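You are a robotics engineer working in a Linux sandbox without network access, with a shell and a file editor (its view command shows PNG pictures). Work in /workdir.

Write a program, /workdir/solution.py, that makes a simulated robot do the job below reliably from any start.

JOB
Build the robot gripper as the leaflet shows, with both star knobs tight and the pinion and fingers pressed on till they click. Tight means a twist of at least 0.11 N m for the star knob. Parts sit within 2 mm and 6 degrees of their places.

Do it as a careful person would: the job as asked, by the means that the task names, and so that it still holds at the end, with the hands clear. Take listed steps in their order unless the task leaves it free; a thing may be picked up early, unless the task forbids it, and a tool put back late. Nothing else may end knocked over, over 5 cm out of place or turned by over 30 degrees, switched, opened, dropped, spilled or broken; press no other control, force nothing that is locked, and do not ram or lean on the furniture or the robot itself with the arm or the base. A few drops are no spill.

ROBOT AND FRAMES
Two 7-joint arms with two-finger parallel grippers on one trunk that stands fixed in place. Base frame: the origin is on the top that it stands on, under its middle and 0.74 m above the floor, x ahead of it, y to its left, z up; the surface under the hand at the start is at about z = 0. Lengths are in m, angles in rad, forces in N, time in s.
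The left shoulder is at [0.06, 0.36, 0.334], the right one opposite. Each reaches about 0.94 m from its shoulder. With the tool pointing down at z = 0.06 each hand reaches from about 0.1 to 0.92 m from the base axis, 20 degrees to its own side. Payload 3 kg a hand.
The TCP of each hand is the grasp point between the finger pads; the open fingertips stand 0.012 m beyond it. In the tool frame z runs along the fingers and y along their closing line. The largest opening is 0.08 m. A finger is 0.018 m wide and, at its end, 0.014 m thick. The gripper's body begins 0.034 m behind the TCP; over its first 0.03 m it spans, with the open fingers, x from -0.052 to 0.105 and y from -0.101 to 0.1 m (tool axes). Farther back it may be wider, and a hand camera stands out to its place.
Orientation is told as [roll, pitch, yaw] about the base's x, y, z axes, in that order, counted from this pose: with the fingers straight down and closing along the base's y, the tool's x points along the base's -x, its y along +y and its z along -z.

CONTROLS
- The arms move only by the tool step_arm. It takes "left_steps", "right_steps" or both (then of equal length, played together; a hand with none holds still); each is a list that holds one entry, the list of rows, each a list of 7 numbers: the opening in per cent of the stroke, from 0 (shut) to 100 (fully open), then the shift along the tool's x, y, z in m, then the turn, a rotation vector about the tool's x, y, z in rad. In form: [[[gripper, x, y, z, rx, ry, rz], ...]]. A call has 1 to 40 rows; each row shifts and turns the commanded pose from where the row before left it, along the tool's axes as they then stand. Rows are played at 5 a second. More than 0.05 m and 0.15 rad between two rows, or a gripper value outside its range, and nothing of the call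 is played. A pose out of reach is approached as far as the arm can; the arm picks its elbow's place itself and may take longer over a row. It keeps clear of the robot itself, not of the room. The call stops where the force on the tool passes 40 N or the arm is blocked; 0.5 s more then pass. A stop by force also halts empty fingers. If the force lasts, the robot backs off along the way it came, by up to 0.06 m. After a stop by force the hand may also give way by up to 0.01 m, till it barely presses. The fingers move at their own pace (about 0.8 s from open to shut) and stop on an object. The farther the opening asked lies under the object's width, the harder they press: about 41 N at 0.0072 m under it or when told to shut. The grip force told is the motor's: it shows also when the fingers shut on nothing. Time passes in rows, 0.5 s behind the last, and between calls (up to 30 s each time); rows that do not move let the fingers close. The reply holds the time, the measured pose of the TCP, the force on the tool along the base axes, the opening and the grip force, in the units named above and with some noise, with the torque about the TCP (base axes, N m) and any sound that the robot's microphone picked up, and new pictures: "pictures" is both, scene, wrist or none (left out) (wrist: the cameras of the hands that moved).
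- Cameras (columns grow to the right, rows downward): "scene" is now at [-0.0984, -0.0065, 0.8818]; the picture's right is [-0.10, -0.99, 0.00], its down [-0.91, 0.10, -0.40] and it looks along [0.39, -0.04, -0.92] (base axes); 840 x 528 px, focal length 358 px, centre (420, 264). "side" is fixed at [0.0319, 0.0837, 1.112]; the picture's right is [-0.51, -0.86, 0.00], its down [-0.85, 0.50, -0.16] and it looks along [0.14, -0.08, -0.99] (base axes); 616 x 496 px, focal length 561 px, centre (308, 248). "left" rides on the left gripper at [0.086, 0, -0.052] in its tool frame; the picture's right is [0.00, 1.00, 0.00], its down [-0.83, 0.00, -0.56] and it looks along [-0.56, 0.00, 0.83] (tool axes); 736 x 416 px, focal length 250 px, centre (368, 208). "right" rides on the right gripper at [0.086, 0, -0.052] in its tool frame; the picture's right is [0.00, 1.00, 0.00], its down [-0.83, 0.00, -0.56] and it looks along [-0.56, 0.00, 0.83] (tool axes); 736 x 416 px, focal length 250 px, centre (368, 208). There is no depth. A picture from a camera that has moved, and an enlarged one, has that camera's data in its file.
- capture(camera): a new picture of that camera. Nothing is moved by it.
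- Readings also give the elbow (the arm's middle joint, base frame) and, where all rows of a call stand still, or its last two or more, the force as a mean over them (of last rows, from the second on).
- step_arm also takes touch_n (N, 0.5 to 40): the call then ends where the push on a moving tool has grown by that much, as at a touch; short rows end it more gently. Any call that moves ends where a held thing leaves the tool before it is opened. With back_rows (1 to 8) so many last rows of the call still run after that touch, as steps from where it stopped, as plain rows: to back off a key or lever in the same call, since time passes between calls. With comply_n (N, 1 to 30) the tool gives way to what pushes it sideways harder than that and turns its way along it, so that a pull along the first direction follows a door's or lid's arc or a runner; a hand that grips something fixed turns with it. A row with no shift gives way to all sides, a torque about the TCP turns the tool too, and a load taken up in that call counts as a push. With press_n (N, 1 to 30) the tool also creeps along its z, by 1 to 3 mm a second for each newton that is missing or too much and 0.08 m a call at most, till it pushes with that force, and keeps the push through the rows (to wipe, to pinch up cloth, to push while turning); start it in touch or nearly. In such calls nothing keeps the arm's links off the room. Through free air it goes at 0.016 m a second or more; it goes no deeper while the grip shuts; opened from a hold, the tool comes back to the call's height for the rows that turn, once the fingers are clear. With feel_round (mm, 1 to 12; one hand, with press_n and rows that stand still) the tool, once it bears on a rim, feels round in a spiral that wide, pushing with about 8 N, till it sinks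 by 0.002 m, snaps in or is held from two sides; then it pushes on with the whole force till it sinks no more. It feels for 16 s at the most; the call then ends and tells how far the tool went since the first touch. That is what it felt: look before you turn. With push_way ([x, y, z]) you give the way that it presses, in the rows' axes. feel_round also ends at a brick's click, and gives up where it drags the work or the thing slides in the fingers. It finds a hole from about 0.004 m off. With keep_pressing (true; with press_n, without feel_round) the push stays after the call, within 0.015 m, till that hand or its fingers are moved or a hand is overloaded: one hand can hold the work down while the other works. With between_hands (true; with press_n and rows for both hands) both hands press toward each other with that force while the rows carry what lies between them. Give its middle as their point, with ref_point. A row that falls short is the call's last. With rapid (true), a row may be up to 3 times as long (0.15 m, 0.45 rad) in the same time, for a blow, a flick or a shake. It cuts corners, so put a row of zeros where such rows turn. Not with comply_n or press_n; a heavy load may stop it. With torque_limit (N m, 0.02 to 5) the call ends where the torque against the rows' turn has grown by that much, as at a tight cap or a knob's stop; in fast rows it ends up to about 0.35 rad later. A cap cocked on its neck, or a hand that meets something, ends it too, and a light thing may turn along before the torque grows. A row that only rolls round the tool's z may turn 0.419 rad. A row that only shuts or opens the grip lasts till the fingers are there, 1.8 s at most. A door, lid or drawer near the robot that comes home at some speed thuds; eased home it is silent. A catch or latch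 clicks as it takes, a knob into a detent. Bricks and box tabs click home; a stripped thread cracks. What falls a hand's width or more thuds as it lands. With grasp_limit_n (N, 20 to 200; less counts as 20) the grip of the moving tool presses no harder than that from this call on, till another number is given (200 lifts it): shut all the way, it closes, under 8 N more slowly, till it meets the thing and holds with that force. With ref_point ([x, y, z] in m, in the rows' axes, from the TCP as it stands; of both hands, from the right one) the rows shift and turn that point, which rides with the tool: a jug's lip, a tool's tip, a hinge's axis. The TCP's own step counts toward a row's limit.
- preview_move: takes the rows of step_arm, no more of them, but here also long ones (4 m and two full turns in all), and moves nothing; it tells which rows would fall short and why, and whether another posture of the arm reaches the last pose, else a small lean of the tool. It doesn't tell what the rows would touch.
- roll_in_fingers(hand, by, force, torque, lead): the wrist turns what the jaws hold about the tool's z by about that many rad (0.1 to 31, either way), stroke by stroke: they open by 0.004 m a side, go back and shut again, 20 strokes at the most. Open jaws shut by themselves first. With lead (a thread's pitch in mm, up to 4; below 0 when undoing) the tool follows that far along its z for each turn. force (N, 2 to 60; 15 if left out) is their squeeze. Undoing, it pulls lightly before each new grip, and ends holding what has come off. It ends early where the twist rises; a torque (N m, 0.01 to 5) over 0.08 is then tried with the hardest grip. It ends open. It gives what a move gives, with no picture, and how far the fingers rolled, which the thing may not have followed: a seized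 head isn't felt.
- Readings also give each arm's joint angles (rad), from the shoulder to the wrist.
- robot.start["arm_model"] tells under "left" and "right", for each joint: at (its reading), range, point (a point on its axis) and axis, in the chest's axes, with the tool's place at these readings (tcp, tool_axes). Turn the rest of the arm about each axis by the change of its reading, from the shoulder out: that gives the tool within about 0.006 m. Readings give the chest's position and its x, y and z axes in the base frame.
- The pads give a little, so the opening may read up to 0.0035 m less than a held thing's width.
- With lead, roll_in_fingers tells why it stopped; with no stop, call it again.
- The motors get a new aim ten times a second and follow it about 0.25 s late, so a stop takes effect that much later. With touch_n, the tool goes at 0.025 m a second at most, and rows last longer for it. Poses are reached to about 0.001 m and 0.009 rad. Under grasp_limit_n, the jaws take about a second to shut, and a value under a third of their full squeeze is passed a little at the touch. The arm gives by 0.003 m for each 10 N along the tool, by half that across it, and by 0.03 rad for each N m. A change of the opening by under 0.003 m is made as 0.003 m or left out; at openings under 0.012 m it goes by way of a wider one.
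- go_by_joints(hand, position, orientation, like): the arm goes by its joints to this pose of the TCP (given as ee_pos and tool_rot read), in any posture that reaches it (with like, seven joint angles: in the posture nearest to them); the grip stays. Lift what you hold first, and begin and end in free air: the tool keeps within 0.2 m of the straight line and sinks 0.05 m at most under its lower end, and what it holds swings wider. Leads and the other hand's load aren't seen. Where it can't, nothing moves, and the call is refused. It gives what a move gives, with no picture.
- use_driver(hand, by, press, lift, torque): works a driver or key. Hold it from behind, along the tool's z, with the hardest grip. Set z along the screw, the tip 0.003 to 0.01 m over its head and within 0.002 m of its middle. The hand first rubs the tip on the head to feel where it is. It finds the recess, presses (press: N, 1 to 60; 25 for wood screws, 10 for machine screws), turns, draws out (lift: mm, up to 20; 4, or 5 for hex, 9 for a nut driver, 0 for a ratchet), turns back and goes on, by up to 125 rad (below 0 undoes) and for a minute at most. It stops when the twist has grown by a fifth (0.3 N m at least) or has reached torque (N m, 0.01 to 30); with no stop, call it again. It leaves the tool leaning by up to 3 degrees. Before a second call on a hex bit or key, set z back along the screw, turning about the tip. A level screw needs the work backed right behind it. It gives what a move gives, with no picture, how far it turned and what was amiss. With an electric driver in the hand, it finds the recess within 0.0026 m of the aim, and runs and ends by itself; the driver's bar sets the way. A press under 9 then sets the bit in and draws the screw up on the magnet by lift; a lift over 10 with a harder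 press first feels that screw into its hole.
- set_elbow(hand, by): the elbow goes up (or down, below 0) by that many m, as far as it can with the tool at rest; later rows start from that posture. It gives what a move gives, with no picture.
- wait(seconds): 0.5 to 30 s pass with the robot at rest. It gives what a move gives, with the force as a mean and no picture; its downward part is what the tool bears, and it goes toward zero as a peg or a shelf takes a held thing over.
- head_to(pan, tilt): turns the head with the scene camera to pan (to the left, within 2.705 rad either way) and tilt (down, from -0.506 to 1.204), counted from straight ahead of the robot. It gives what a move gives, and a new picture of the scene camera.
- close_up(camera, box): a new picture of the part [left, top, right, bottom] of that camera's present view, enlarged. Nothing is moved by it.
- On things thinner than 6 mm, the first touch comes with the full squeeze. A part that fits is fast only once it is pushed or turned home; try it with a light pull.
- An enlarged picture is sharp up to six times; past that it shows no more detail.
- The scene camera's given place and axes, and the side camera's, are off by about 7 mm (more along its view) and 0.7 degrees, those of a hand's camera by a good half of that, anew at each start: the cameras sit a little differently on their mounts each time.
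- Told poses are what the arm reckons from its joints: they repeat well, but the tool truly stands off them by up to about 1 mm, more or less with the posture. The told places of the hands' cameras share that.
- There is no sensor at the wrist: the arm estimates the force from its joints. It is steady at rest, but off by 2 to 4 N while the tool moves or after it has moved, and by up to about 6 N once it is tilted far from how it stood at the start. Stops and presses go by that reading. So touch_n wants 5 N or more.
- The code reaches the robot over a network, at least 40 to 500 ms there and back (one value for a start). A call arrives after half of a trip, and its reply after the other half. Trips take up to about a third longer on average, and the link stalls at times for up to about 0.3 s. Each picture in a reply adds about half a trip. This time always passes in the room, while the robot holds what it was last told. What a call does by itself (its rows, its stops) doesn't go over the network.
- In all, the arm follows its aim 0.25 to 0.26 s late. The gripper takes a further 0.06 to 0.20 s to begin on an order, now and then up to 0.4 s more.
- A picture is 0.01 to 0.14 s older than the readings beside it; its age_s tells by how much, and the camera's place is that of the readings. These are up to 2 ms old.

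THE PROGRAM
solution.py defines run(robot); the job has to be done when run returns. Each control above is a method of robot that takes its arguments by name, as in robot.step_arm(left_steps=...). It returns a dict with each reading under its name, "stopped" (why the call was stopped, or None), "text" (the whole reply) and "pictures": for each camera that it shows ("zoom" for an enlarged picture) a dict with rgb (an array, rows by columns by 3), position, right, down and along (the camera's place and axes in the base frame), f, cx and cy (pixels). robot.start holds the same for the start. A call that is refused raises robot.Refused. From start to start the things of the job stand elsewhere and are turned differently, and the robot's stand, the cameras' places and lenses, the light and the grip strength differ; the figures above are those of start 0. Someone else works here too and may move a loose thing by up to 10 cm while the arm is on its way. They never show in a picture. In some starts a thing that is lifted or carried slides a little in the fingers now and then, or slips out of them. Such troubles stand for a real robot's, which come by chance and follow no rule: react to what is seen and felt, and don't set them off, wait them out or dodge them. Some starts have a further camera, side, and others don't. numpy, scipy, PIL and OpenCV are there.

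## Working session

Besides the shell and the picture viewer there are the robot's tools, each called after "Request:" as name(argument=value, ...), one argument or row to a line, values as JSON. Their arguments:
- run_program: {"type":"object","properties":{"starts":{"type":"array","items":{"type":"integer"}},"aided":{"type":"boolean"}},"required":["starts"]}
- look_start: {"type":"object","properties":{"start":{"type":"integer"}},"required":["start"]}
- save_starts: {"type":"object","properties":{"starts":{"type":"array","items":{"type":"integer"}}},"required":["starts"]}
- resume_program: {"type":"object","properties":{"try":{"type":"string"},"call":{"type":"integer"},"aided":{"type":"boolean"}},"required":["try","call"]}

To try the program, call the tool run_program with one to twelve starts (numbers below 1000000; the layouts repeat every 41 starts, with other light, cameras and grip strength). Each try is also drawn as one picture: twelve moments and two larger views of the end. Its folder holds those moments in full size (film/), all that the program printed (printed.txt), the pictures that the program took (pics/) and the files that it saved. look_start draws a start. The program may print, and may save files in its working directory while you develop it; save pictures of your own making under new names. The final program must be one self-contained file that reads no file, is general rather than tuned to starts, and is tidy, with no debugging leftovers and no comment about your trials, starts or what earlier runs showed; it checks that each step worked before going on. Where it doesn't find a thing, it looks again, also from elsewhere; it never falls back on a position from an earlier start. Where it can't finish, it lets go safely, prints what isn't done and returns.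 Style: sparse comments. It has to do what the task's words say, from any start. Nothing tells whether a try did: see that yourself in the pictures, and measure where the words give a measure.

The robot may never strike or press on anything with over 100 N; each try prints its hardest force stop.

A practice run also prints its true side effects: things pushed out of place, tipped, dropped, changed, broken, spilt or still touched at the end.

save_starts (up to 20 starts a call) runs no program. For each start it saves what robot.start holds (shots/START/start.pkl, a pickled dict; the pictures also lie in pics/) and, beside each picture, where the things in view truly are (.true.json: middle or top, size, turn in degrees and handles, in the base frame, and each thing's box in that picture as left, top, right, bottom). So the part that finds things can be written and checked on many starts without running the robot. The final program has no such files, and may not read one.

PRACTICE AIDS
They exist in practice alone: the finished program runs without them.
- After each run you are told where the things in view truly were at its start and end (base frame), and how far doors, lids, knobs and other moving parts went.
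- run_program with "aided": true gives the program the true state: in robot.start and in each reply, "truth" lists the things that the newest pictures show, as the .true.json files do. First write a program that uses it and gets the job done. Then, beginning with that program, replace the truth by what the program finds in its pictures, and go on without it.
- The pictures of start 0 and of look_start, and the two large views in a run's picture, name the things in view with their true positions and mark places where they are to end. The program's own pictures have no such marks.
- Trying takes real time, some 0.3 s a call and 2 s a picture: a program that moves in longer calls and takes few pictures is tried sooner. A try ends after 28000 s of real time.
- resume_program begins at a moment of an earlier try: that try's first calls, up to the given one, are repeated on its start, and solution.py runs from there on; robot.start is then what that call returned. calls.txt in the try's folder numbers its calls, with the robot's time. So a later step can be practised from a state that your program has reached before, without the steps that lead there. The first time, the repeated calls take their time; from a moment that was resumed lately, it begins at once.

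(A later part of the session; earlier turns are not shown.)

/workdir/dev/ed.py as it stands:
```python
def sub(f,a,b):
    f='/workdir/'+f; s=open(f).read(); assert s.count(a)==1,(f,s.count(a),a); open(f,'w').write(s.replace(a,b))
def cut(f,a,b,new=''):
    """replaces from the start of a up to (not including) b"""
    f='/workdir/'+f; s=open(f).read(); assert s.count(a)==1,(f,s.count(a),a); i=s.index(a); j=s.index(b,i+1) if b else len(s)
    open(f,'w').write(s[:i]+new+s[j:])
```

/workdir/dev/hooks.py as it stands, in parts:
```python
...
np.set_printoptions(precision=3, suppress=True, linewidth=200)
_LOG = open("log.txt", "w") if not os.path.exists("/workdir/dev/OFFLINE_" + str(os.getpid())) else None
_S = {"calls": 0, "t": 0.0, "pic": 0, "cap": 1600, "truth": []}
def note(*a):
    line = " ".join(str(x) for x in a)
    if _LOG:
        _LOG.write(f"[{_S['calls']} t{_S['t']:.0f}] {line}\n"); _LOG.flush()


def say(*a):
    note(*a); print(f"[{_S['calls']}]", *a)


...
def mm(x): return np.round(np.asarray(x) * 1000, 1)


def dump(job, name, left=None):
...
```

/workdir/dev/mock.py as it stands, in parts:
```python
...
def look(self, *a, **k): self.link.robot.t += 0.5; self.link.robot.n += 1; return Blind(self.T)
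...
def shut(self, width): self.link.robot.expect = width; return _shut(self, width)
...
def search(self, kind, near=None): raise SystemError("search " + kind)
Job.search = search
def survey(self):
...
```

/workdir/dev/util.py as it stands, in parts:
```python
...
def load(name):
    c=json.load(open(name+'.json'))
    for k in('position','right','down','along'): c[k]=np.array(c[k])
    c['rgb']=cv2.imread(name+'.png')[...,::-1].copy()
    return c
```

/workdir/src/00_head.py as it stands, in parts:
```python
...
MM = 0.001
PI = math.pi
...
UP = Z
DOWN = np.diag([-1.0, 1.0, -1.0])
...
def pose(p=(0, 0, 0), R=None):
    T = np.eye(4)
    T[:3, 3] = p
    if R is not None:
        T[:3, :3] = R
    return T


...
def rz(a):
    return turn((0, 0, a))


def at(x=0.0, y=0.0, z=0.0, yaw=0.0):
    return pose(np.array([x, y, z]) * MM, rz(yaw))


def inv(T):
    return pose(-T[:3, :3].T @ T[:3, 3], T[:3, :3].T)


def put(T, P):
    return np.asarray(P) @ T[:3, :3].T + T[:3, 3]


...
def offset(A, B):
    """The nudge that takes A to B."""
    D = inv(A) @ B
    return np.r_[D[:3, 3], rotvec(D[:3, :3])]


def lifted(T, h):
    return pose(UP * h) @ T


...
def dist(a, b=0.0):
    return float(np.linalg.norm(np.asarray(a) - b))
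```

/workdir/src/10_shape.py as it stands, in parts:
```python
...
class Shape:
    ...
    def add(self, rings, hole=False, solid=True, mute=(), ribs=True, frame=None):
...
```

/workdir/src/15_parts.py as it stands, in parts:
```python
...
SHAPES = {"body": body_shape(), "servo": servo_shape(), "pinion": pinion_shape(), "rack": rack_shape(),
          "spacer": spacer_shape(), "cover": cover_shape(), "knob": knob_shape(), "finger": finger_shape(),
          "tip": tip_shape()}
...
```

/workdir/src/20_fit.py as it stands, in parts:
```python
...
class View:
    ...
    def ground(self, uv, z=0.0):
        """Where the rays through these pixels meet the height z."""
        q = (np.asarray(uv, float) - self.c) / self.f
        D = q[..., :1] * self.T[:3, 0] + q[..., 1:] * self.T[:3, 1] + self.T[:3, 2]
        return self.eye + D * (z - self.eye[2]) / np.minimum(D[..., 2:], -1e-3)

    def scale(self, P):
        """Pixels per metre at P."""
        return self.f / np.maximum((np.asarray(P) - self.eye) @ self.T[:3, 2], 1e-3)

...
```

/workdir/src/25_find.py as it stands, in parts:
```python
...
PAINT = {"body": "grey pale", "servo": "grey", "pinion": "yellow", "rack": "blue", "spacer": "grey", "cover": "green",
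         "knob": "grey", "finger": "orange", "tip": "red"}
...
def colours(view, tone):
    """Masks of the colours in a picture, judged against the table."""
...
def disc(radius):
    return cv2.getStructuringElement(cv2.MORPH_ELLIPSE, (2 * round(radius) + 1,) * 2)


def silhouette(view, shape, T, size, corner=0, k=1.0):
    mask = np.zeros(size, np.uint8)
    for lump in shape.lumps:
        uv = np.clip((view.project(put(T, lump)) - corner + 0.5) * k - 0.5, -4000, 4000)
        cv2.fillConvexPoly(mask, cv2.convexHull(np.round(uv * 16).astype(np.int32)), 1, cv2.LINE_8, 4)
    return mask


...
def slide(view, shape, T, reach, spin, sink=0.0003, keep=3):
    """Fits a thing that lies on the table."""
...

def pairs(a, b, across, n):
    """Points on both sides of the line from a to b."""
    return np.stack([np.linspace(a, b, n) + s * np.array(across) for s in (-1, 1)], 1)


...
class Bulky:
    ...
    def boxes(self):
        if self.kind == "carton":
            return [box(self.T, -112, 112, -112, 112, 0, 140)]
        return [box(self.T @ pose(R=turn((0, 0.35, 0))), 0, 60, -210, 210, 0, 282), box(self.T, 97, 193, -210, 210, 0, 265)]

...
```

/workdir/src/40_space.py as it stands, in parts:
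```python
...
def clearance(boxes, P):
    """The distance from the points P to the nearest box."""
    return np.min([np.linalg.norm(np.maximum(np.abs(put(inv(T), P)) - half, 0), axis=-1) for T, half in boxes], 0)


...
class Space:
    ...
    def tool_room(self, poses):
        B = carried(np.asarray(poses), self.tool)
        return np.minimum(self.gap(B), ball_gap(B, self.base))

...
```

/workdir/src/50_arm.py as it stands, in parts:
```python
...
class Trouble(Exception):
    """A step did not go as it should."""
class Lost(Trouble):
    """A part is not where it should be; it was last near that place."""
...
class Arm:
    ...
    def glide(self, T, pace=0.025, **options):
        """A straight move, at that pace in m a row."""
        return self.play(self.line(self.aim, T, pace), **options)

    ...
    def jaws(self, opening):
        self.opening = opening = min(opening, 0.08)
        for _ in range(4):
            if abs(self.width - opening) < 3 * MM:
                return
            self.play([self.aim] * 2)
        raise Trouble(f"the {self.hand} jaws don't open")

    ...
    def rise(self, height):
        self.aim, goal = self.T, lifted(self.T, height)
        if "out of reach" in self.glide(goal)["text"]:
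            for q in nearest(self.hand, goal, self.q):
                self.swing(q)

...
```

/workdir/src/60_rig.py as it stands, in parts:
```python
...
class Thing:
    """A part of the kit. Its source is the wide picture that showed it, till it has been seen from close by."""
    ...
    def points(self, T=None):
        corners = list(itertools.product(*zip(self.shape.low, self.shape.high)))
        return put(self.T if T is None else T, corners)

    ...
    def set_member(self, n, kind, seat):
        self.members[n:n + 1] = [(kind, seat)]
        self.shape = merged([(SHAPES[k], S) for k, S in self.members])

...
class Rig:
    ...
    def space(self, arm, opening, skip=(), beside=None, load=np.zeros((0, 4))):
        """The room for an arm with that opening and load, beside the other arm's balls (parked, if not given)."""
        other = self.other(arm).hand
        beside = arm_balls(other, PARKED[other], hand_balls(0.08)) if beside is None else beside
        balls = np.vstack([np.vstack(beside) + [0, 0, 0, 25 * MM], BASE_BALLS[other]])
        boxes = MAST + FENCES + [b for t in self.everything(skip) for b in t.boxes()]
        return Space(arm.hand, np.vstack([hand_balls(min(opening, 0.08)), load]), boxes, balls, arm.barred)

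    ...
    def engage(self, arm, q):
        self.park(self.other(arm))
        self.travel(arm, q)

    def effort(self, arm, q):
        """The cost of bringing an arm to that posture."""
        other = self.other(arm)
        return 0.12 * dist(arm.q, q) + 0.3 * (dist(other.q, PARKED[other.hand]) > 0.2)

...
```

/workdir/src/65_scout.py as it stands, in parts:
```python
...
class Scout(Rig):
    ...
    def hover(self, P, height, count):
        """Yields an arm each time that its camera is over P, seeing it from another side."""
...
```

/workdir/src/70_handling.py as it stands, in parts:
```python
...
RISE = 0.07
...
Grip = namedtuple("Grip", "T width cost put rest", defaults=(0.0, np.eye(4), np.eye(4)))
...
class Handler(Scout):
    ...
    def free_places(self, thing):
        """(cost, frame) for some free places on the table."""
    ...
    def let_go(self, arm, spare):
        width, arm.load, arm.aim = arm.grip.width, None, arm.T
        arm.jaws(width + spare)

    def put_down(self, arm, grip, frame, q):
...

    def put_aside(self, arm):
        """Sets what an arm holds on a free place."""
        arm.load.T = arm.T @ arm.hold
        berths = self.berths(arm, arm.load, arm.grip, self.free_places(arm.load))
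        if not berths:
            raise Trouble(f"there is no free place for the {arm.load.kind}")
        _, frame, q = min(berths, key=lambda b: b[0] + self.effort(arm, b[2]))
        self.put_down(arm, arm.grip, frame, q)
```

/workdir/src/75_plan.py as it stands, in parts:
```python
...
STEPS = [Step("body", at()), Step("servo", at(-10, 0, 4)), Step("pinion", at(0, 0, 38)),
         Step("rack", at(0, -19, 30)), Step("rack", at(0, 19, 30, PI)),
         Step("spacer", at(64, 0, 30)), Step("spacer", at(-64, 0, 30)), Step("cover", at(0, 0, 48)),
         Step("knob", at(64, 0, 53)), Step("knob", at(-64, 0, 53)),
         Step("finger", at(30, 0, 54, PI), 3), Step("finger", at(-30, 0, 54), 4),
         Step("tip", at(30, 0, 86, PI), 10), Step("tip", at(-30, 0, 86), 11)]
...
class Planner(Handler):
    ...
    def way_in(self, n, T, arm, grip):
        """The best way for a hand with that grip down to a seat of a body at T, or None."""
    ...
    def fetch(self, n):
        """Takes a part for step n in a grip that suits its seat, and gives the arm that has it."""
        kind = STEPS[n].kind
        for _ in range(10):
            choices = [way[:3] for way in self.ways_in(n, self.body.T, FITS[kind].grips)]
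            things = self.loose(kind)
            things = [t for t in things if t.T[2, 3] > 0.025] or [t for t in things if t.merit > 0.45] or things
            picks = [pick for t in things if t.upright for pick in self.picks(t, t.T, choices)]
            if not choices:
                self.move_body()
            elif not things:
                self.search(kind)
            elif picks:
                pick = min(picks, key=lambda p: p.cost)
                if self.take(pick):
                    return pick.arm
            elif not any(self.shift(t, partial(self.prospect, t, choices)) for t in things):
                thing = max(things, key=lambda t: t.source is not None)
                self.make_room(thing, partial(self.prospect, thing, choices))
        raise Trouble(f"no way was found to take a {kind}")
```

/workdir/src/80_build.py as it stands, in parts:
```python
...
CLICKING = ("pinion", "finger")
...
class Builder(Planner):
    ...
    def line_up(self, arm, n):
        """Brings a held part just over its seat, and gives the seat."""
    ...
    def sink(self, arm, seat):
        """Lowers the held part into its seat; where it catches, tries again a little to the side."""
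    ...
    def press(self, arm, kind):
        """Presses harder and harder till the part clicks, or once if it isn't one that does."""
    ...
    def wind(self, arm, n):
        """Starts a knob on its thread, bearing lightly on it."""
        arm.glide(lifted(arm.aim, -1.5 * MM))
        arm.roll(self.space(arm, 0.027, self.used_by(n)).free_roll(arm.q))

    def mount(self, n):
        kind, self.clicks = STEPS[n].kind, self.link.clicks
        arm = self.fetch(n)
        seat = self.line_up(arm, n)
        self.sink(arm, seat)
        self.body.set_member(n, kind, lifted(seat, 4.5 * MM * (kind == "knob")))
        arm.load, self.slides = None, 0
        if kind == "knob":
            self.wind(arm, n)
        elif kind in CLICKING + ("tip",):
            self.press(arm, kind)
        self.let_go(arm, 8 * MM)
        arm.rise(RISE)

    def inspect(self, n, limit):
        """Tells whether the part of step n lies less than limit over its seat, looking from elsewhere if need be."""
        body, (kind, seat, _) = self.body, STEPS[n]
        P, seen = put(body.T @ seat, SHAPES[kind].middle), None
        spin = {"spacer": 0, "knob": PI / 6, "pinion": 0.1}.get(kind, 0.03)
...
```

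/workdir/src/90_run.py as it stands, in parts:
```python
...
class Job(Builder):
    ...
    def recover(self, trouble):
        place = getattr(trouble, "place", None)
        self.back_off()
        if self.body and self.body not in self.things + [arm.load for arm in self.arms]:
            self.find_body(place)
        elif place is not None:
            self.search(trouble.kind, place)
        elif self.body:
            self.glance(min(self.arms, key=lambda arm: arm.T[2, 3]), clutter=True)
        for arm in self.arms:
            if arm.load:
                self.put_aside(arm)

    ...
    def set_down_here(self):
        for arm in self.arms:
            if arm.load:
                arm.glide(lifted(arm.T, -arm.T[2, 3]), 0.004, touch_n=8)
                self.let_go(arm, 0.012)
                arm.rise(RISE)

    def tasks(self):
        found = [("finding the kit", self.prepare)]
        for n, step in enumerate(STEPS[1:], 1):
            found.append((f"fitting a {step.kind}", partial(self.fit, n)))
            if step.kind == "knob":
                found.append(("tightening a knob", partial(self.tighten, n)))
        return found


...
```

View /tmp/m.png

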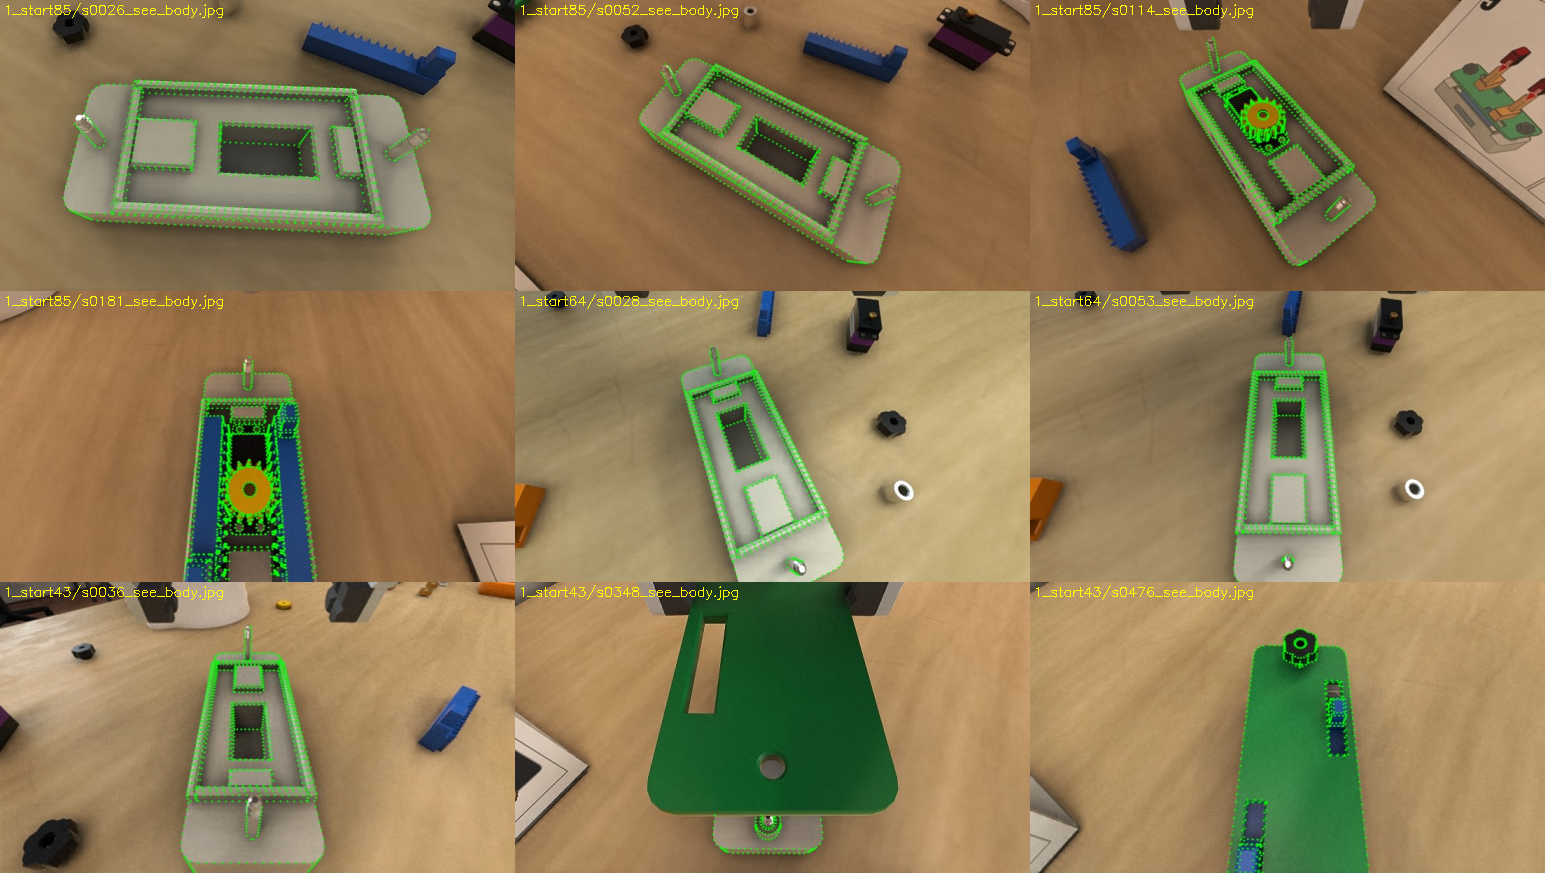

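```bash
cd /workdir; cat > /tmp/e2.py <<'EOF'
import sys; sys.path.insert(0,'/workdir/dev')
from ed import *
sub('src/25_find.py','''def pairs(a, b, across, n):''','''def strays(view, masks, kind, known):
    """The pixels of each patch of a part's colour that these (shape, pose) don't account for."""
    mask = {"servo": masks["dark"] & ~masks["brown"], "knob": masks["grey"] & masks["dim"]}.get(kind, masks[PAINT[kind]])
    mask, px = mask.astype(np.uint8), float(view.scale(view.ground(view.size / 2, 0.05)))
    for shape, T in known:
        mask[cv2.dilate(silhouette(view, shape, T, mask.shape), disc(MM * px)) > 0] = 0
    count, labels = cv2.connectedComponents(cv2.morphologyEx(mask, cv2.MORPH_OPEN, disc(2 * MM * px)))
    patches = [np.argwhere(labels == n)[::5, ::-1] for n in range(1, count)]
    return [uv for uv in patches if 80 * MM ** 2 < 5 * len(uv) / px ** 2 < 5 * SHAPES[kind].radius ** 2]


def pairs(a, b, across, n):''')
cut('src/70_handling.py','    def put_aside(self, arm):',None,'''    def berth(self, arm):
        """A free place for what an arm holds, and the posture over it."""
        arm.load.T = arm.T @ arm.hold
        berths = self.berths(arm, arm.load, arm.grip, self.free_places(arm.load))
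        if not berths:
            raise Trouble(f"there is no free place for the {arm.load.kind}")
        return min(berths, key=lambda b: b[0] + self.effort(arm, b[2]))[1:]

    def put_aside(self, arm):
        self.put_down(arm, arm.grip, *self.berth(arm))

    def lower(self, arm):
        """Sets what an arm holds on whatever is under it."""
        arm.glide(lifted(arm.T, -arm.T[2, 3]), 0.003, touch_n=8)
        self.let_go(arm, 12 * MM)
        arm.rise(RISE)

    def fallen(self, kind):
        """The outlines of what may be a part that lies on or against the body, each at its height."""
        body, sights, found = self.body, [], []
        for arm in self.hover(body.middle, 0.16, 2):
            view = arm.look(body.points(), 0.04)
            T, quality = slide(view, body.shape, body.T, 0.006, body.spin)
            body.T = T if quality > 0.15 else body.T
            known = [(SHAPES[k], t.T @ S) for t in self.things for k, S in t.members if k == kind]
            sights.append([(view, uv) for uv in strays(view, colours(view, self.tone), kind, known) if quality > 0.15])
            keep_sight(self, kind, view, quality, sights[-1])  #DEV
        heights = np.arange(0.004, 0.11, MM)[:, None]
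        for (a, here), (b, there) in itertools.product(*sights) if len(sights) == 2 else ():
            gaps = np.linalg.norm(a.ground(here.mean(0), heights) - b.ground(there.mean(0), heights), axis=1)
            z = heights[gaps.argmin(), 0]
            outline = np.vstack([a.ground(here, z), b.ground(there, z)])
            note("  stray", len(here), len(there), "gap", mm(gaps.min()), mm(put(inv(body.T), outline.mean(0))))  #DEV
            if gaps.min() < 0.008 and clearance(body.boxes(), outline).min() < 0.008:
                found.append(outline)
        return found

    def pinches(self, outline):
        """Yields (cost, arm, pose, width, posture) for upright grips across an outline that hold nothing else."""
        for arm, yaw, height in itertools.product(self.arms, np.arange(24) * PI / 12, (0, 0.004, 0.008)):
            T = pose(outline.mean(0) + UP * height, rz(yaw) @ DOWN)
            x, y, _ = put(inv(T), outline).T
            low, high = np.percentile(y[np.abs(x) < max(0.009, 2 * np.abs(x).min())], (3, 97))
            T, width = T @ pose((0, (low + high) / 2, 0)), high - low
            if width < 0.07 and self.space(arm, width / 2).tool_room(T) > 0:
                lane = self.space(arm, width + 14 * MM).lane(T, UP * RISE)
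                if lane:
                    yield 0.3 * lane[0] + 150 * (width + height) - math.log(len(outline)), arm, T, width, lane[1]

    def take_off(self, kind):
        """Takes a part that has fallen on the body to a free place, and gives that place, or None."""
        options = [pinch for outline in self.fallen(kind) for pinch in self.pinches(outline)]
        if not options:
            return None
        _, arm, T, width, q = min(options, key=lambda o: o[0])
        arm.barred.append(T)
        arm.jaws(width + 14 * MM)
        self.engage(arm, q)
        arm.glide(T, 0.004, touch_n=8)
        arm.shut(width)
        say("take off", kind, mm(put(inv(self.body.T), T[:3, 3])), mm(width), "got", arm.width, "miss", mm(offset(T, arm.T)[:3]))  #DEV
        if arm.width < 3 * MM:
            arm.rise(RISE)
            return None
        arm.load, arm.hold, arm.grip = Thing(kind, T), pose(-SHAPES[kind].middle), Grip(pose(UP * 0.02, DOWN), arm.width)
        arm.rise(RISE)
        frame, q = self.berth(arm)
        self.engage(arm, q)
        self.lower(arm)
        return frame[:3, 3]

    def seek(self, kind, near=None):
        """Finds a part that has gone astray, beginning with the body if it may have fallen on that."""
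        place = self.take_off(kind) if kind != "spacer" and (near is None or dist(near, self.body.middle) < 0.22) else None
        self.search(kind, near if place is None else place)
''')
sub('src/75_plan.py','''                self.search(kind)
''','''                self.seek(kind)
''')
sub('src/90_run.py','self.search(trouble.kind, place)','self.seek(trouble.kind, place)')
cut('src/90_run.py','                arm.glide(lifted(arm.T, -arm.T[2, 3])','\n    def tasks','''                self.lower(arm)
''')
sub('src/80_build.py','''        seat = self.line_up(arm, n)
        self.sink(arm, seat)
        self.body.set_member(n, kind, lifted(seat, 4.5 * MM * (kind == "knob")))
        arm.load, self.slides = None, 0
        if kind == "knob":
            self.wind(arm, n)
        elif kind in CLICKING + ("tip",):
            self.press(arm, kind)
''','''        try:
            seat = self.line_up(arm, n)
            self.sink(arm, seat)
        except Lost as lost:
            # A part that slips out right over its seat may have fallen in.
            seat = STEPS[n].seat
            if lost.kind != kind or dist(lost.place[:2], (self.body.T @ seat @ arm.grip.T)[:2, 3]) > 0.006:
                raise
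        self.body.set_member(n, kind, lifted(seat, 4.5 * MM * (kind == "knob")))
        held, arm.load, self.slides = arm.load, None, 0
        if held and kind == "knob":
            self.wind(arm, n)
        elif held and kind in CLICKING + ("tip",):
            self.press(arm, kind)
''')
EOF
python /tmp/e2.py; cat >> dev/hooks.py <<'EOF'


def keep_sight(job, kind, view, quality, found):
    note("  sight", kind, round(quality, 2), [len(uv) for _, uv in found])
    im = view.rgb[..., ::-1].copy()
    for _, uv in found: im[uv[:, 1], uv[:, 0]] = (255, 0, 255)
    cv2.imwrite(f"s{_S['calls']:04d}_fallen_{kind}.jpg", im[::-1, ::-1])
    pickle.dump(dict(rgb=view.rgb, told=view.told, T=view.T, f=view.f, c=view.c, tool=view.tool, truth=_S["truth"], tone=job.tone, kind=kind,
                     things=[(t.kind, t.T, t.members) for t in job.things]), open(f"s{_S['calls']:04d}_fallen.pkl", "wb"))
EOF
cat > dev/xdrop.py <<'EOF'
_line_up = Builder.line_up
_D = {"done": set(), "rng": None}
def _dropping(self, arm, n):
    if _D["rng"] is None:
        _D["rng"] = np.random.default_rng(int(abs(self.body.T[0, 3] * 1e6)))
        _D["plan"] = {k for k in (1, 2, 3, 4, 7, 8, 9, 10, 11, 12, 13) if _D["rng"].random() < (0.22 if k < 8 else 0.45)}
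        say("drops", sorted(_D["plan"]))
    rng = _D["rng"]
    if n in _D["done"] or n not in _D["plan"]:
        return _line_up(self, arm, n)
    _D["done"].add(n)
    kind = STEPS[n].kind
    if rng.random() < 0.25:
        _line_up(self, arm, n)
        say("DROP over seat", kind)
    else:
        way = self.way_in(n, self.body.T, arm, arm.grip)
        self.engage(arm, way.q)
        here = put(inv(self.body.T), put(arm.T @ arm.hold, SHAPES[kind].middle))
        goal = np.array([rng.uniform(-0.045, 0.045), rng.uniform(-0.014, 0.014), here[2]])
        T = pose(self.body.T[:3, :3] @ (goal - here)) @ arm.aim @ at(yaw=rng.uniform(-0.3, 0.3))
        arm.glide(T)
        low = put(arm.T @ arm.hold, SHAPES[kind].corners)[:, 2].min()
        arm.glide(lifted(arm.aim, min(0.03 + self.body.shape.high[2] * (n > 10) + 0.05 * (n <= 10) - low, 0) if n <= 10 else 0), 0.005, touch_n=8)
        say("DROP", kind, mm(goal))
    arm.load = None
    arm.jaws(arm.width + 0.012)
    arm.rise(0.03)
    raise Lost(f"the {kind} was dropped", kind, arm.T[:3, 3] * [1, 1, 0])
Builder.line_up = _dropping
EOF
sed -i 's/^Job.search = search$/Job.search = search\nJob.take_off = lambda *a: None/' dev/mock.py; python build.py dev/xdrop.py; bash dev/allmock.sh 2 23 24 30
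```

```text
2488 lines
L2 calls 428 t 778 short 0 cpu 40 | body [0.28 0. ] 10s | site [0.28 0.] -1.57 1.11 | pinion False [ 0.15 -0.27] 0s | cover [ 0.46 -0.14] 5s | F [ 0.3 -0.21] 7s | F [ 0.4 -0.17] 6s | OK
L23 calls 427 t 770 short 3 cpu 56 | site [ 0.313 -0.098] -0.17 5.6 | body [ 0.3 -0.08] 14s | site [ 0.3 -0.08] -0.52 2.15 | rack [0.36 0.12] 3s | knob [0.4 0.04] 4s | finger [0.35 0.07] 7s | finger [0.25 0.11] 4s | F [0.39 0.14] 6s | F [0.22 0.13] 7s | OK
L24 calls 398 t 711 short 0 cpu 36 | body [0.42 0.2 ] 6s | site [0.42 0.2] 1.57 0.84 | cover False [ 0.43 -0.12] 1s | F [ 0.27 -0.12] 8s | F [0.29 0.04] 6s | OK
L30 calls 434 t 786 short 0 cpu 43 | site [ 0.335 -0.086] -1.57 1.30 | knob False [ 0.14 -0.26] 1s | tip [0.36 0.12] 3s | finger [0.21 0.05] 7s | finger [ 0.31 -0.37] 5s | F [0.2 0.09] 6s | F [0.26 0.17] 6s | OK
```

Request:
run_program(
  starts=[55,56,57,58,59,60,61,63,68,69,70,72],
  aided=true,
)

```text
start 55: the program ran to its end; ended at 1875 s after 672 calls; force stops 1, the hardest at 40 N; side effects: none; picture: runs/032_start55/film.png
truly, at the start (base frame, m): gripper body middle [0.251, -0.272, 0.03], turned -116.0 degrees; servo middle [0.33, 0.116, 0.021], turned 87.0 degrees; slotted cover middle [0.378, -0.284, 0.015], turned -86.0 degrees; toothed rack middle [0.195, 0.245, 0.018], turned -130.0 degrees; spacer middle [0.292, 0.134, 0.009], turned -147.0 degrees; finger tip middle [0.371, -0.156, 0.014], turned 156.0 degrees; toothed rack middle [0.411, 0.043, 0.018], turned 37.0 degrees; spacer middle [0.22, -0.136, 0.009], turned 27.0 degrees; finger tip middle [0.434, -0.401, 0.014], turned 122.0 degrees; pinion middle [0.173, 0.118, 0.004], turned -45.0 degrees; star knob middle [0.293, -0.118, 0.007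], turned 144.0 degrees; gripper finger middle [0.164, -0.066, 0.007], turned -70.0 degrees; star knob middle [0.091, -0.12, 0.007], turned -100.0 degrees; gripper finger middle [0.076, -0.187, 0.007], turned 130.0 degrees; leaflet middle [0.582, -0.139, 0.133], turned -91.0 degrees; carton of orange filament middle [0.41, -0.576, 0.105], turned -85.0 degrees
truly, at the end (base frame, m): gripper body middle [0.259, 0.0, 0.03], turned -92.0 degrees; servo middle [0.259, 0.01, 0.025], turned -91.0 degrees; slotted cover middle [0.259, 0.001, 0.05], turned -91.0 degrees; toothed rack middle [0.276, -0.001, 0.048], turned 88.0 degrees; spacer middle [0.257, -0.064, 0.039], turned -129.0 degrees; finger tip middle [0.26, -0.031, 0.1], turned -92.0 degrees; toothed rack middle [0.242, 0.0, 0.048], turned -92.0 degrees; spacer middle [0.261, 0.064, 0.039], turned 52.0 degrees; finger tip middle [0.258, 0.03, 0.1], turned 88.0 degrees; pinion middle [0.259, 0.0, 0.044], turned -69.0 degrees; star knob middle [0.261, 0.064, 0.059], turned -63.0 degrees; gripper finger middle [0.268, 0.029, 0.082], turned 89.0 degrees; star knob middle [0.257, -0.064, 0.059], turned -151.0 degrees; gripper finger middle [0.25, -0.03, 0.082], turned -92.0 degrees; carton of orange filament middle [0.41, -0.576, 0.105], turned -85.0 degrees; carton of grey filament middle [0.41, -0.57, 0.035], turned -92.0 degrees
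[36] site [ 0.252 -0.272  0.03 ] -2.03 None
[48] TROUBLE Lost('the body slipped out of the right hand') 
[49] search body [ 0.284 -0.204  0.   ]
[55] site [ 0.257 -0.259  0.029] -2.03 None
[71] site [ 0.32  -0.02   0.031] -0.52 5.6
[78] TROUBLE Lost('the body slipped out of the right hand') 
[79] search body [ 0.32  -0.021  0.   ]
[84] site [ 0.32  -0.021  0.029] -0.52 5.6
[97] site [0.26  0.    0.031] -1.57 1.6944228721727501
[121] drops [11, 13]
[272] TROUBLE Trouble('the cover slid in the jaws') 
[556] DROP finger [  5.9  -3.4 144.2]
[558] TROUBLE Lost('the finger was dropped') 
[570] take off finger [ 6.2 -9.4 71.2] 46.4 got 0.0339 miss [-0.4  0.1 -4.5]
[575] search finger [0.38 0.18 0.  ]
[659] DROP over seat tip
The gripper is built.

start 56: the program crashed; ended at 2736 s after 1602 calls; force stops 0; side effects: none; picture: runs/032_start56/film.png
truly, at the start (base frame, m): gripper body middle [0.133, -0.066, 0.03], turned -168.0 degrees; servo middle [0.195, 0.222, 0.021], turned 72.0 degrees; slotted cover middle [0.381, -0.198, 0.015], turned -87.0 degrees; toothed rack middle [0.417, -0.027, 0.018], turned -75.0 degrees; spacer middle [0.27, 0.196, 0.009], turned -56.0 degrees; finger tip middle [0.307, 0.005, 0.014], turned -160.0 degrees; toothed rack middle [0.292, 0.131, 0.018], turned 159.0 degrees; spacer middle [0.148, 0.178, 0.009], turned -35.0 degrees; finger tip middle [0.28, 0.056, 0.014], turned 167.0 degrees; pinion middle [0.251, 0.269, 0.004], turned -88.0 degrees; star knob middle [0.378, 0.054, 0.007], turned 167.0 degrees; gripper finger middle [0.229, -0.322, 0.007], turned 160.0 degrees; star knob middle [0.246, 0.009, 0.007], turned 56.0 degrees; gripper finger middle [0.311, -0.078, 0.007], turned -34.0 degrees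; leaflet middle [0.577, -0.01, 0.133], turned -90.0 degrees; carton of orange filament middle [0.41, -0.476, 0.105], turned -85.0 degrees
truly, at the end (base frame, m): gripper body middle [0.397, 0.201, 0.03], turned -91.0 degrees; servo middle [0.397, 0.211, 0.025], turned -91.0 degrees; slotted cover middle [0.397, 0.201, 0.05], turned -91.0 degrees; toothed rack middle [0.379, 0.201, 0.048], turned -91.0 degrees; spacer middle [0.396, 0.137, 0.039], turned -79.0 degrees; finger tip middle [0.307, 0.005, 0.014], turned -160.0 degrees; toothed rack middle [0.414, 0.2, 0.048], turned 89.0 degrees; spacer middle [0.398, 0.265, 0.039], turned -53.0 degrees; finger tip middle [0.28, 0.056, 0.014], turned 167.0 degrees; pinion middle [0.397, 0.201, 0.044], turned -113.0 degrees; star knob middle [0.398, 0.176, 0.063], turned -75.0 degrees; gripper finger middle [0.229, -0.322, 0.007], turned 160.0 degrees; star knob middle [0.396, 0.137, 0.059], turned -85.0 degrees; gripper finger middle [0.311, -0.078, 0.007], turned -34.0 degrees; carton of orange filament middle [0.41, -0.476, 0.105], turned -85.0 degrees; carton of grey filament middle [0.41, -0.47, 0.035], turned -92.0 degrees
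4] search knob None
[1205] TROUBLE Trouble('no knob is to be seen') 
[1212] search knob None
[1302] TROUBLE Trouble('no knob is to be seen') 
[1309] search knob None
[1398] TROUBLE Trouble('no knob is to be seen') 
[1405] search knob None
[1494] TROUBLE Trouble('no knob is to be seen') 
[1501] search knob None
[1591] TROUBLE Trouble('no knob is to be seen') 
[1598] search knob None
Traceback (most recent call last):
  File "solution.py", line 2365, in run
    trouble = job.persist(step)
  File "solution.py", line 2328, in persist
    step()
    ~~~~^^
  File "solution.py", line 2227, in fit
    self.mount(n)
    ~~~~~~~~~~^^^
  File "solution.py", line 2157, in mount
    arm = self.fetch(n)
  File "solution.py", line 2037, in fetch
    self.seek(kind)
    ~~~~~~~~~^^^^^^
  File "solution.py", line 1892, in seek
    self.search(kind, near if place is None else place)
    ~~~~~~~~~~~^^^^^^^^^^^^^^^^^^^^^^^^^^^^^^^^^^^^^^^^
  File "solution.py", line 1458, in search
    for camera, view, cells in self.lookouts(near):
                               ~~~~~~~~~~~~~^^^^^^
  File "solution.py", line 1443, in lookouts
    self.park(arm)
    ~~~~~~~~~^^^^^
  File "solution.py", line 1297, in park
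    self.travel(arm, PARKED[arm.hand])
    ~~~~~~~~~~~^^^^^^^^^^^^^^^^^^^^^^^
  File "solution.py", line 1290, in travel
    if all(arm.follow(via) for via in route):
       ~~~^^^^^^^^^^^^^^^^^^^^^^^^^^^^^^^^^^
  File "solution.py", line 1290, in <genexpr>
    if all(arm.follow(via) for via in route):
           ~~~~~~~~~~^^^^^
  File "solution.py", line 1171, in follow
    if self.swing(step)["stopped"]:
       ~~~~~~~~~~^^^^^^
  File "solution.py", line 1156, in swing
    reply = self.link.call("go_by_joints", hand=self.hand, position=T[:3, 3].tolist(),
  File "solution.py", line 1051, in call
    trace(control, arguments, reply)  #DEV
    ~~~~~^^^^^^^^^^^^^^^^^^^^^^^^^^^
  File "solution.py", line 2394, in trace
    if _S["calls"] > _S["cap"]: raise SystemError("too many calls")
                                ^^^^^^^^^^^^^^^^^^^^^^^^^^^^^^^^^^^
SystemError: too many calls

start 57: the program ran to its end; ended at 2252 s after 1049 calls; force stops 3, the hardest at 40 N; side effects: none; picture: runs/032_start57/film.png
truly, at the start (base frame, m): gripper body middle [0.32, -0.05, 0.03], turned -90.0 degrees; servo middle [0.191, 0.196, 0.021], turned 93.0 degrees; slotted cover middle [0.425, -0.235, 0.015], turned -90.0 degrees; toothed rack middle [0.257, -0.063, 0.018], turned 108.0 degrees; spacer middle [0.132, 0.023, 0.009], turned -114.0 degrees; finger tip middle [0.434, -0.047, 0.014], turned -116.0 degrees; toothed rack middle [0.364, 0.146, 0.018], turned -45.0 degrees; spacer middle [0.123, 0.145, 0.009], turned 132.0 degrees; finger tip middle [0.403, 0.004, 0.014], turned -109.0 degrees; pinion middle [0.379, -0.043, 0.004], turned 87.0 degrees; star knob middle [0.278, -0.426, 0.007], turned -109.0 degrees; gripper finger middle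 [0.288, -0.2, 0.007], turned -126.0 degrees; star knob middle [0.41, -0.117, 0.007], turned -5.0 degrees; gripper finger middle [0.227, 0.027, 0.007], turned 50.0 degrees; carton of orange filament middle [0.46, -0.526, 0.105], turned -85.0 degrees; leaflet middle [0.613, -0.032, 0.133], turned -89.0 degrees
truly, at the end (base frame, m): gripper body middle [0.325, -0.054, 0.03], turned -88.0 degrees; servo middle [0.325, -0.044, 0.025], turned -88.0 degrees; slotted cover middle [0.325, -0.054, 0.05], turned -88.0 degrees; toothed rack middle [0.343, -0.054, 0.048], turned 91.0 degrees; spacer middle [0.324, 0.01, 0.039], turned -155.0 degrees; finger tip middle [0.434, -0.047, 0.014], turned -116.0 degrees; toothed rack middle [0.308, -0.054, 0.048], turned -88.0 degrees; spacer middle [0.328, -0.118, 0.039], turned 89.0 degrees; finger tip middle [0.403, 0.004, 0.014], turned -109.0 degrees; pinion middle [0.326, -0.054, 0.044], turned 69.0 degrees; star knob middle [0.324, 0.01, 0.059], turned 89.0 degrees; gripper finger middle [0.335, -0.1, 0.081], turned -88.0 degrees; star knob middle [0.327, -0.118, 0.059], turned 131.0 degrees; gripper finger middle [0.311, 0.156, 0.028], turned -60.0 degrees; carton of orange filament middle [0.46, -0.526, 0.105], turned -85.0 degrees; gearbox cover middle [0.4, 0.575, 0.012], turned -85.0 degrees
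[26] site [ 0.32  -0.05   0.031] -1.57 1.1739722018912995
[42] search servo None
[59] drops [1, 10, 12]
[62] DROP servo [-33.7  -5.  102.6]
[64] TROUBLE Lost('the servo was dropped') 
[69] search servo [ 0.315 -0.016  0.   ]
[113] TROUBLE Trouble('the servo slid in the jaws') 
[131] TROUBLE Trouble('the servo slid in the jaws') 
[159] TROUBLE Trouble('something is in the way next to the pinion') 
[163] TROUBLE Lost("the pinion isn't where it was") 
[168] search pinion [ 0.379 -0.043  0.   ]
[540] DROP finger [ 44.6   3.1 144.2]
[542] TROUBLE Lost('the finger was dropped') 
[547] search finger [ 0.336 -0.097  0.   ]
[643] TROUBLE Trouble("the finger doesn't go in") 
[676] TROUBLE Trouble("the finger doesn't go in") 
[709] TROUBLE Trouble("the finger doesn't go in") 
[742] TROUBLE Trouble("the finger doesn't go in") 
[775] TROUBLE Trouble("the finger doesn't go in") 
[808] TROUBLE Trouble("the finger doesn't go in") 
[841] TROUBLE Trouble("the finger doesn't go in") 
[874] TROUBLE Trouble("the finger doesn't go in") 
[907] TROUBLE Trouble("the finger doesn't go in") 
[940] TROUBLE Trouble("the finger doesn't go in") 
[973] TROUBLE Trouble("the finger doesn't go in") 
[1006] TROUBLE Trouble("the finger doesn't go in") 
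[1039] TROUBLE Trouble("the finger doesn't go in") 
Stopped, since the finger doesn't go in. Not done: fitting a finger, fitting a finger, fitting a tip, fitting a tip.

start 58: the program ran to its end; ended at 1834 s after 815 calls; force stops 0; side effects: none; picture: runs/032_start58/film.png
truly, at the start (base frame, m): gripper body middle [0.263, -0.423, 0.03], turned -69.0 degrees; servo middle [0.121, 0.017, 0.021], turned 67.0 degrees; slotted cover middle [0.426, -0.324, 0.015], turned -90.0 degrees; toothed rack middle [0.416, -0.079, 0.018], turned 29.0 degrees; spacer middle [0.358, -0.224, 0.009], turned 150.0 degrees; finger tip middle [0.192, -0.046, 0.014], turned 168.0 degrees; toothed rack middle [0.291, -0.211, 0.018], turned -42.0 degrees; spacer middle [0.432, 0.072, 0.009], turned -147.0 degrees; pinion middle [0.18, 0.039, 0.004], turned 86.0 degrees; star knob middle [0.294, -0.133, 0.007], turned -116.0 degrees; gripper finger middle [0.365, -0.463, 0.007], turned -102.0 degrees; star knob middle [0.379, -0.17, 0.007], turned -60.0 degrees; gripper finger middle [0.298, -0.307, 0.007], turned -163.0 degrees; leaflet middle [0.615, -0.124, 0.133], turned -91.0 degrees; carton of orange filament middle [0.46, -0.626, 0.105], turned -85.0 degrees; carton of grey filament middle [0.46, -0.62, 0.035], turned -92.0 degrees
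truly, at the end (base frame, m): gripper body middle [0.356, 0.039, 0.03], turned 89.0 degrees; servo middle [0.355, 0.029, 0.025], turned 89.0 degrees; slotted cover middle [0.355, 0.039, 0.05], turned -91.0 degrees; toothed rack middle [0.373, 0.038, 0.048], turned 89.0 degrees; spacer middle [0.354, -0.025, 0.039], turned 148.0 degrees; finger tip middle [0.354, 0.068, 0.1], turned -91.0 degrees; toothed rack middle [0.338, 0.039, 0.048], turned -91.0 degrees; spacer middle [0.357, 0.103, 0.039], turned -150.0 degrees; finger tip middle [0.356, 0.009, 0.1], turned -90.0 degrees; pinion middle [0.355, 0.039, 0.044], turned 89.0 degrees; star knob middle [0.354, -0.025, 0.059], turned 83.0 degrees; gripper finger middle [0.364, 0.068, 0.082], turned 89.0 degrees; star knob middle [0.357, 0.103, 0.059], turned -137.0 degrees; gripper finger middle [0.347, 0.009, 0.082], turned -90.0 degrees; carton of orange filament middle [0.46, -0.626, 0.105], turned -85.0 degrees; carton of grey filament middle [0.46, -0.62, 0.035], turned -92.0 degrees
[33] site [ 0.263 -0.423  0.03 ] -1.2 None
[53] site [0.3   0.02  0.031] 1.57 1.3889901705733794
[69] search servo None
[121] drops [7]
[158] TROUBLE Trouble("the pinion doesn't go in") 
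[191] TROUBLE Trouble("the pinion doesn't go in") 
[209] TROUBLE Trouble('the pinion slid in the jaws') 
[227] TROUBLE Trouble('the pinion slid in the jaws') 
[365] DROP cover [ 10.2  12.6 118.5]
[367] TROUBLE Lost('the cover was dropped') 
[372] search cover [0.286 0.03  0.   ]
[660] TROUBLE Lost('the finger slipped out of the left hand') 
[661] search finger [ 0.253 -0.157  0.   ]
The gripper is built.

start 59: the program crashed; ended at 2317 s after 1601 calls; force stops 0; side effects: none; picture: runs/032_start59/film.png
truly, at the start (base frame, m): gripper body middle [0.267, 0.053, 0.03], turned 1.0 degrees; servo middle [0.175, 0.236, 0.021], turned 86.0 degrees; slotted cover middle [0.425, -0.135, 0.015], turned -90.0 degrees; toothed rack middle [0.297, -0.096, 0.018], turned -150.0 degrees; spacer middle [0.285, -0.001, 0.009], turned -138.0 degrees; finger tip middle [0.569, -0.192, 0.014], turned 42.0 degrees; toothed rack middle [0.262, 0.223, 0.018], turned -82.0 degrees; spacer middle [0.392, -0.006, 0.009], turned 1.0 degrees; finger tip middle [0.154, -0.228, 0.014], turned -92.0 degrees; pinion middle [0.252, 0.131, 0.004], turned 64.0 degrees; star knob middle [0.319, 0.239, 0.007], turned 120.0 degrees; gripper finger middle [0.105, 0.068, 0.007], turned 166.0 degrees; star knob middle [0.115, -0.083, 0.007], turned 57.0 degrees; gripper finger middle [0.107, -0.172, 0.007], turned -149.0 degrees; leaflet middle [0.587, 0.173, 0.133], turned -91.0 degrees; carton of orange filament middle [0.46, -0.426, 0.105], turned -85.0 degrees
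truly, at the end (base frame, m): gripper body middle [0.36, 0.099, 0.03], turned 88.0 degrees; servo middle [0.359, 0.089, 0.025], turned 88.0 degrees; slotted cover middle [0.359, 0.098, 0.05], turned -92.0 degrees; toothed rack middle [0.343, 0.099, 0.048], turned -92.0 degrees; spacer middle [0.358, 0.035, 0.039], turned -141.0 degrees; finger tip middle [0.569, -0.192, 0.014], turned 42.0 degrees; toothed rack middle [0.377, 0.098, 0.048], turned 88.0 degrees; spacer middle [0.361, 0.163, 0.039], turned 6.0 degrees; finger tip middle [0.154, -0.228, 0.014], turned -92.0 degrees; pinion middle [0.36, 0.099, 0.044], turned 43.0 degrees; star knob middle [0.361, 0.163, 0.059], turned 11.0 degrees; gripper finger middle [0.105, 0.068, 0.007], turned 166.0 degrees; star knob middle [0.355, 0.13, 0.059], turned -126.0 degrees; gripper finger middle [0.107, -0.172, 0.007], turned -149.0 degrees; thumb nut middle [0.3, 0.56, 0.007], turned -90.0 degrees; thumb nut middle [0.24, 0.56, 0.007], turned -90.0 degrees
b was dropped') 
[391] search knob [0.355 0.131 0.   ]
[484] TROUBLE Trouble('no knob is to be seen') 
[490] search knob None
[582] TROUBLE Trouble('no knob is to be seen') 
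[588] search knob None
[679] TROUBLE Trouble('no knob is to be seen') 
[685] search knob None
[776] TROUBLE Trouble('no knob is to be seen') 
[782] search knob None
[873] TROUBLE Trouble('no knob is to be seen') 
[879] search knob None
[970] TROUBLE Trouble('no knob is to be seen') 
[976] search knob None
[1067] TROUBLE Trouble('no knob is to be seen') 
[1073] search knob None
[1165] TROUBLE Trouble('no knob is to be seen') 
[1171] search knob None
[1262] TROUBLE Trouble('no knob is to be seen') 
[1268] search knob None
[1358] TROUBLE Trouble('no knob is to be seen') 
[1364] search knob None
[1456] TROUBLE Trouble('no knob is to be seen') 
[1462] search knob None
[1553] TROUBLE Trouble('no knob is to be seen') 
[1559] search knob None
Traceback (most recent call last):
  File "solution.py", line 2365, in run
    trouble = job.persist(step)
  File "solution.py", line 2328, in persist
    step()
    ~~~~^^
  File "solution.py", line 2227, in fit
    self.mount(n)
    ~~~~~~~~~~^^^
  File "solution.py", line 2157, in mount
    arm = self.fetch(n)
  File "solution.py", line 2037, in fetch
    self.seek(kind)
    ~~~~~~~~~^^^^^^
  File "solution.py", line 1892, in seek
    self.search(kind, near if place is None else place)
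    ~~~~~~~~~~~^^^^^^^^^^^^^^^^^^^^^^^^^^^^^^^^^^^^^^^^
  File "solution.py", line 1459, in search
    self.scan(camera, view, cells, [kind])
    ~~~~~~~~~^^^^^^^^^^^^^^^^^^^^^^^^^^^^^
  File "solution.py", line 1390, in scan
    picture = self.link.zoom(camera, corners[best], size)
  File "solution.py", line 1055, in zoom
    return self.call("close_up", camera=camera, box=[*corner.tolist(), *(corner + size).tolist()])["pictures"]["zoom"]
           ~~~~~~~~~^^^^^^^^^^^^^^^^^^^^^^^^^^^^^^^^^^^^^^^^^^^^^^^^^^^^^^^^^^^^^^^^^^^^^^^^^^^^^^
  File "solution.py", line 1051, in call
    trace(control, arguments, reply)  #DEV
    ~~~~~^^^^^^^^^^^^^^^^^^^^^^^^^^^
  File "solution.py", line 2394, in trace
    if _S["calls"] > _S["cap"]: raise SystemError("too many calls")
                                ^^^^^^^^^^^^^^^^^^^^^^^^^^^^^^^^^^^
SystemError: too many calls

start 60: the program ran to its end; ended at 227 s after 123 calls; force stops 0; side effects: none; picture: runs/032_start60/film.png
truly, at the start (base frame, m): gripper body middle [0.409, 0.184, 0.03], turned -128.0 degrees; servo middle [0.489, 0.403, 0.021], turned -12.0 degrees; slotted cover middle [0.434, -0.048, 0.015], turned -89.0 degrees; toothed rack middle [0.036, 0.208, 0.018], turned 14.0 degrees; spacer middle [0.308, 0.179, 0.009], turned 40.0 degrees; finger tip middle [0.145, 0.109, 0.014], turned -132.0 degrees; toothed rack middle [0.293, 0.312, 0.018], turned 137.0 degrees; spacer middle [0.252, 0.223, 0.009], turned -39.0 degrees; finger tip middle [0.214, 0.039, 0.014], turned 94.0 degrees; pinion middle [0.167, 0.22, 0.004], turned 18.0 degrees; star knob middle [0.246, 0.117, 0.007], turned -114.0 degrees; gripper finger middle [0.126, -0.176, 0.007], turned 29.0 degrees; star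 knob middle [0.318, -0.061, 0.007], turned -119.0 degrees; gripper finger middle [0.301, 0.099, 0.007], turned -104.0 degrees; leaflet middle [0.624, 0.153, 0.133], turned -89.0 degrees; thumb nut middle [0.3, 0.66, 0.007], turned -90.0 degrees
truly, at the end (base frame, m): gripper body middle [0.4, 0.14, 0.03], turned -90.0 degrees; servo middle [0.392, 0.105, 0.047], turned 51.0 degrees; slotted cover middle [0.434, -0.048, 0.015], turned -89.0 degrees; toothed rack middle [0.036, 0.208, 0.018], turned 14.0 degrees; spacer middle [0.308, 0.179, 0.009], turned 40.0 degrees; finger tip middle [0.145, 0.109, 0.014], turned -132.0 degrees; toothed rack middle [0.293, 0.312, 0.018], turned 137.0 degrees; spacer middle [0.252, 0.223, 0.009], turned -39.0 degrees; finger tip middle [0.214, 0.039, 0.014], turned 94.0 degrees; pinion middle [0.167, 0.22, 0.004], turned 18.0 degrees; star knob middle [0.246, 0.117, 0.007], turned -114.0 degrees; gripper finger middle [0.126, -0.176, 0.007], turned 29.0 degrees; star knob middle [0.318, -0.061, 0.007], turned -119.0 degrees; gripper finger middle [0.301, 0.099, 0.007], turned -104.0 degrees; thumb nut middle [0.3, 0.66, 0.007], turned -90.0 degrees; thumb nut middle [0.24, 0.66, 0.007], turned -90.0 degrees
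[25] site [0.409 0.183 0.031] -2.24 5.6
[39] site [0.4   0.14  0.031] -1.57 0.6398537698468657
[62] drops [1, 9, 10, 13]
[66] DROP servo [-26.5   8.  101.8]
[68] TROUBLE Lost('the servo was dropped') 
[73] search servo [0.409 0.167 0.   ]
[109] TROUBLE Trouble('no hand gets to the servo') 
[110] TROUBLE Trouble('no hand gets to the servo') 
[111] TROUBLE Trouble('no hand gets to the servo') 
[112] TROUBLE Trouble('no hand gets to the servo') 
[113] TROUBLE Trouble('no hand gets to the servo') 
[114] TROUBLE Trouble('no hand gets to the servo') 
[115] TROUBLE Trouble('no hand gets to the servo') 
[116] TROUBLE Trouble('no hand gets to the servo') 
[117] TROUBLE Trouble('no hand gets to the servo') 
[118] TROUBLE Trouble('no hand gets to the servo') 
[119] TROUBLE Trouble('no hand gets to the servo') 
[120] TROUBLE Trouble('no hand gets to the servo') 
[121] TROUBLE Trouble('no hand gets to the servo') 
Stopped, since no hand gets to the servo. Not done: fitting a servo, fitting a pinion, fitting a rack, fitting a rack, fitting a spacer, fitting a spacer, fitting a cover, fitting a knob, tightening a knob, fitting a knob, tightening a knob, fitting a finger, fitting a finger, fitting a tip, fitting a tip.

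start 61: the program crashed; ended at 2521 s after 1601 calls; force stops 2, the hardest at 53 N; side effects: none; picture: runs/032_start61/film.png
truly, at the start (base frame, m): gripper body middle [0.227, 0.202, 0.03], turned 130.0 degrees; servo middle [0.257, 0.058, 0.021], turned -95.0 degrees; slotted cover middle [0.425, -0.135, 0.015], turned -90.0 degrees; toothed rack middle [0.338, 0.115, 0.018], turned -75.0 degrees; spacer middle [0.431, 0.288, 0.009], turned 59.0 degrees; finger tip middle [0.389, 0.027, 0.014], turned -98.0 degrees; toothed rack middle [0.125, 0.064, 0.018], turned 82.0 degrees; spacer middle [0.187, 0.341, 0.009], turned -52.0 degrees; finger tip middle [0.39, -0.02, 0.014], turned 131.0 degrees; pinion middle [0.348, 0.223, 0.004], turned 94.0 degrees; star knob middle [0.28, -0.174, 0.007], turned -95.0 degrees; gripper finger middle [0.457, 0.082, 0.007], turned 70.0 degrees; star knob middle [0.205, -0.268, 0.007], turned 64.0 degrees; gripper finger middle [0.313, -0.051, 0.007], turned -55.0 degrees; leaflet middle [0.615, -0.04, 0.133], turned -92.0 degrees; thumb nut middle [0.3, 0.56, 0.007], turned -90.0 degrees
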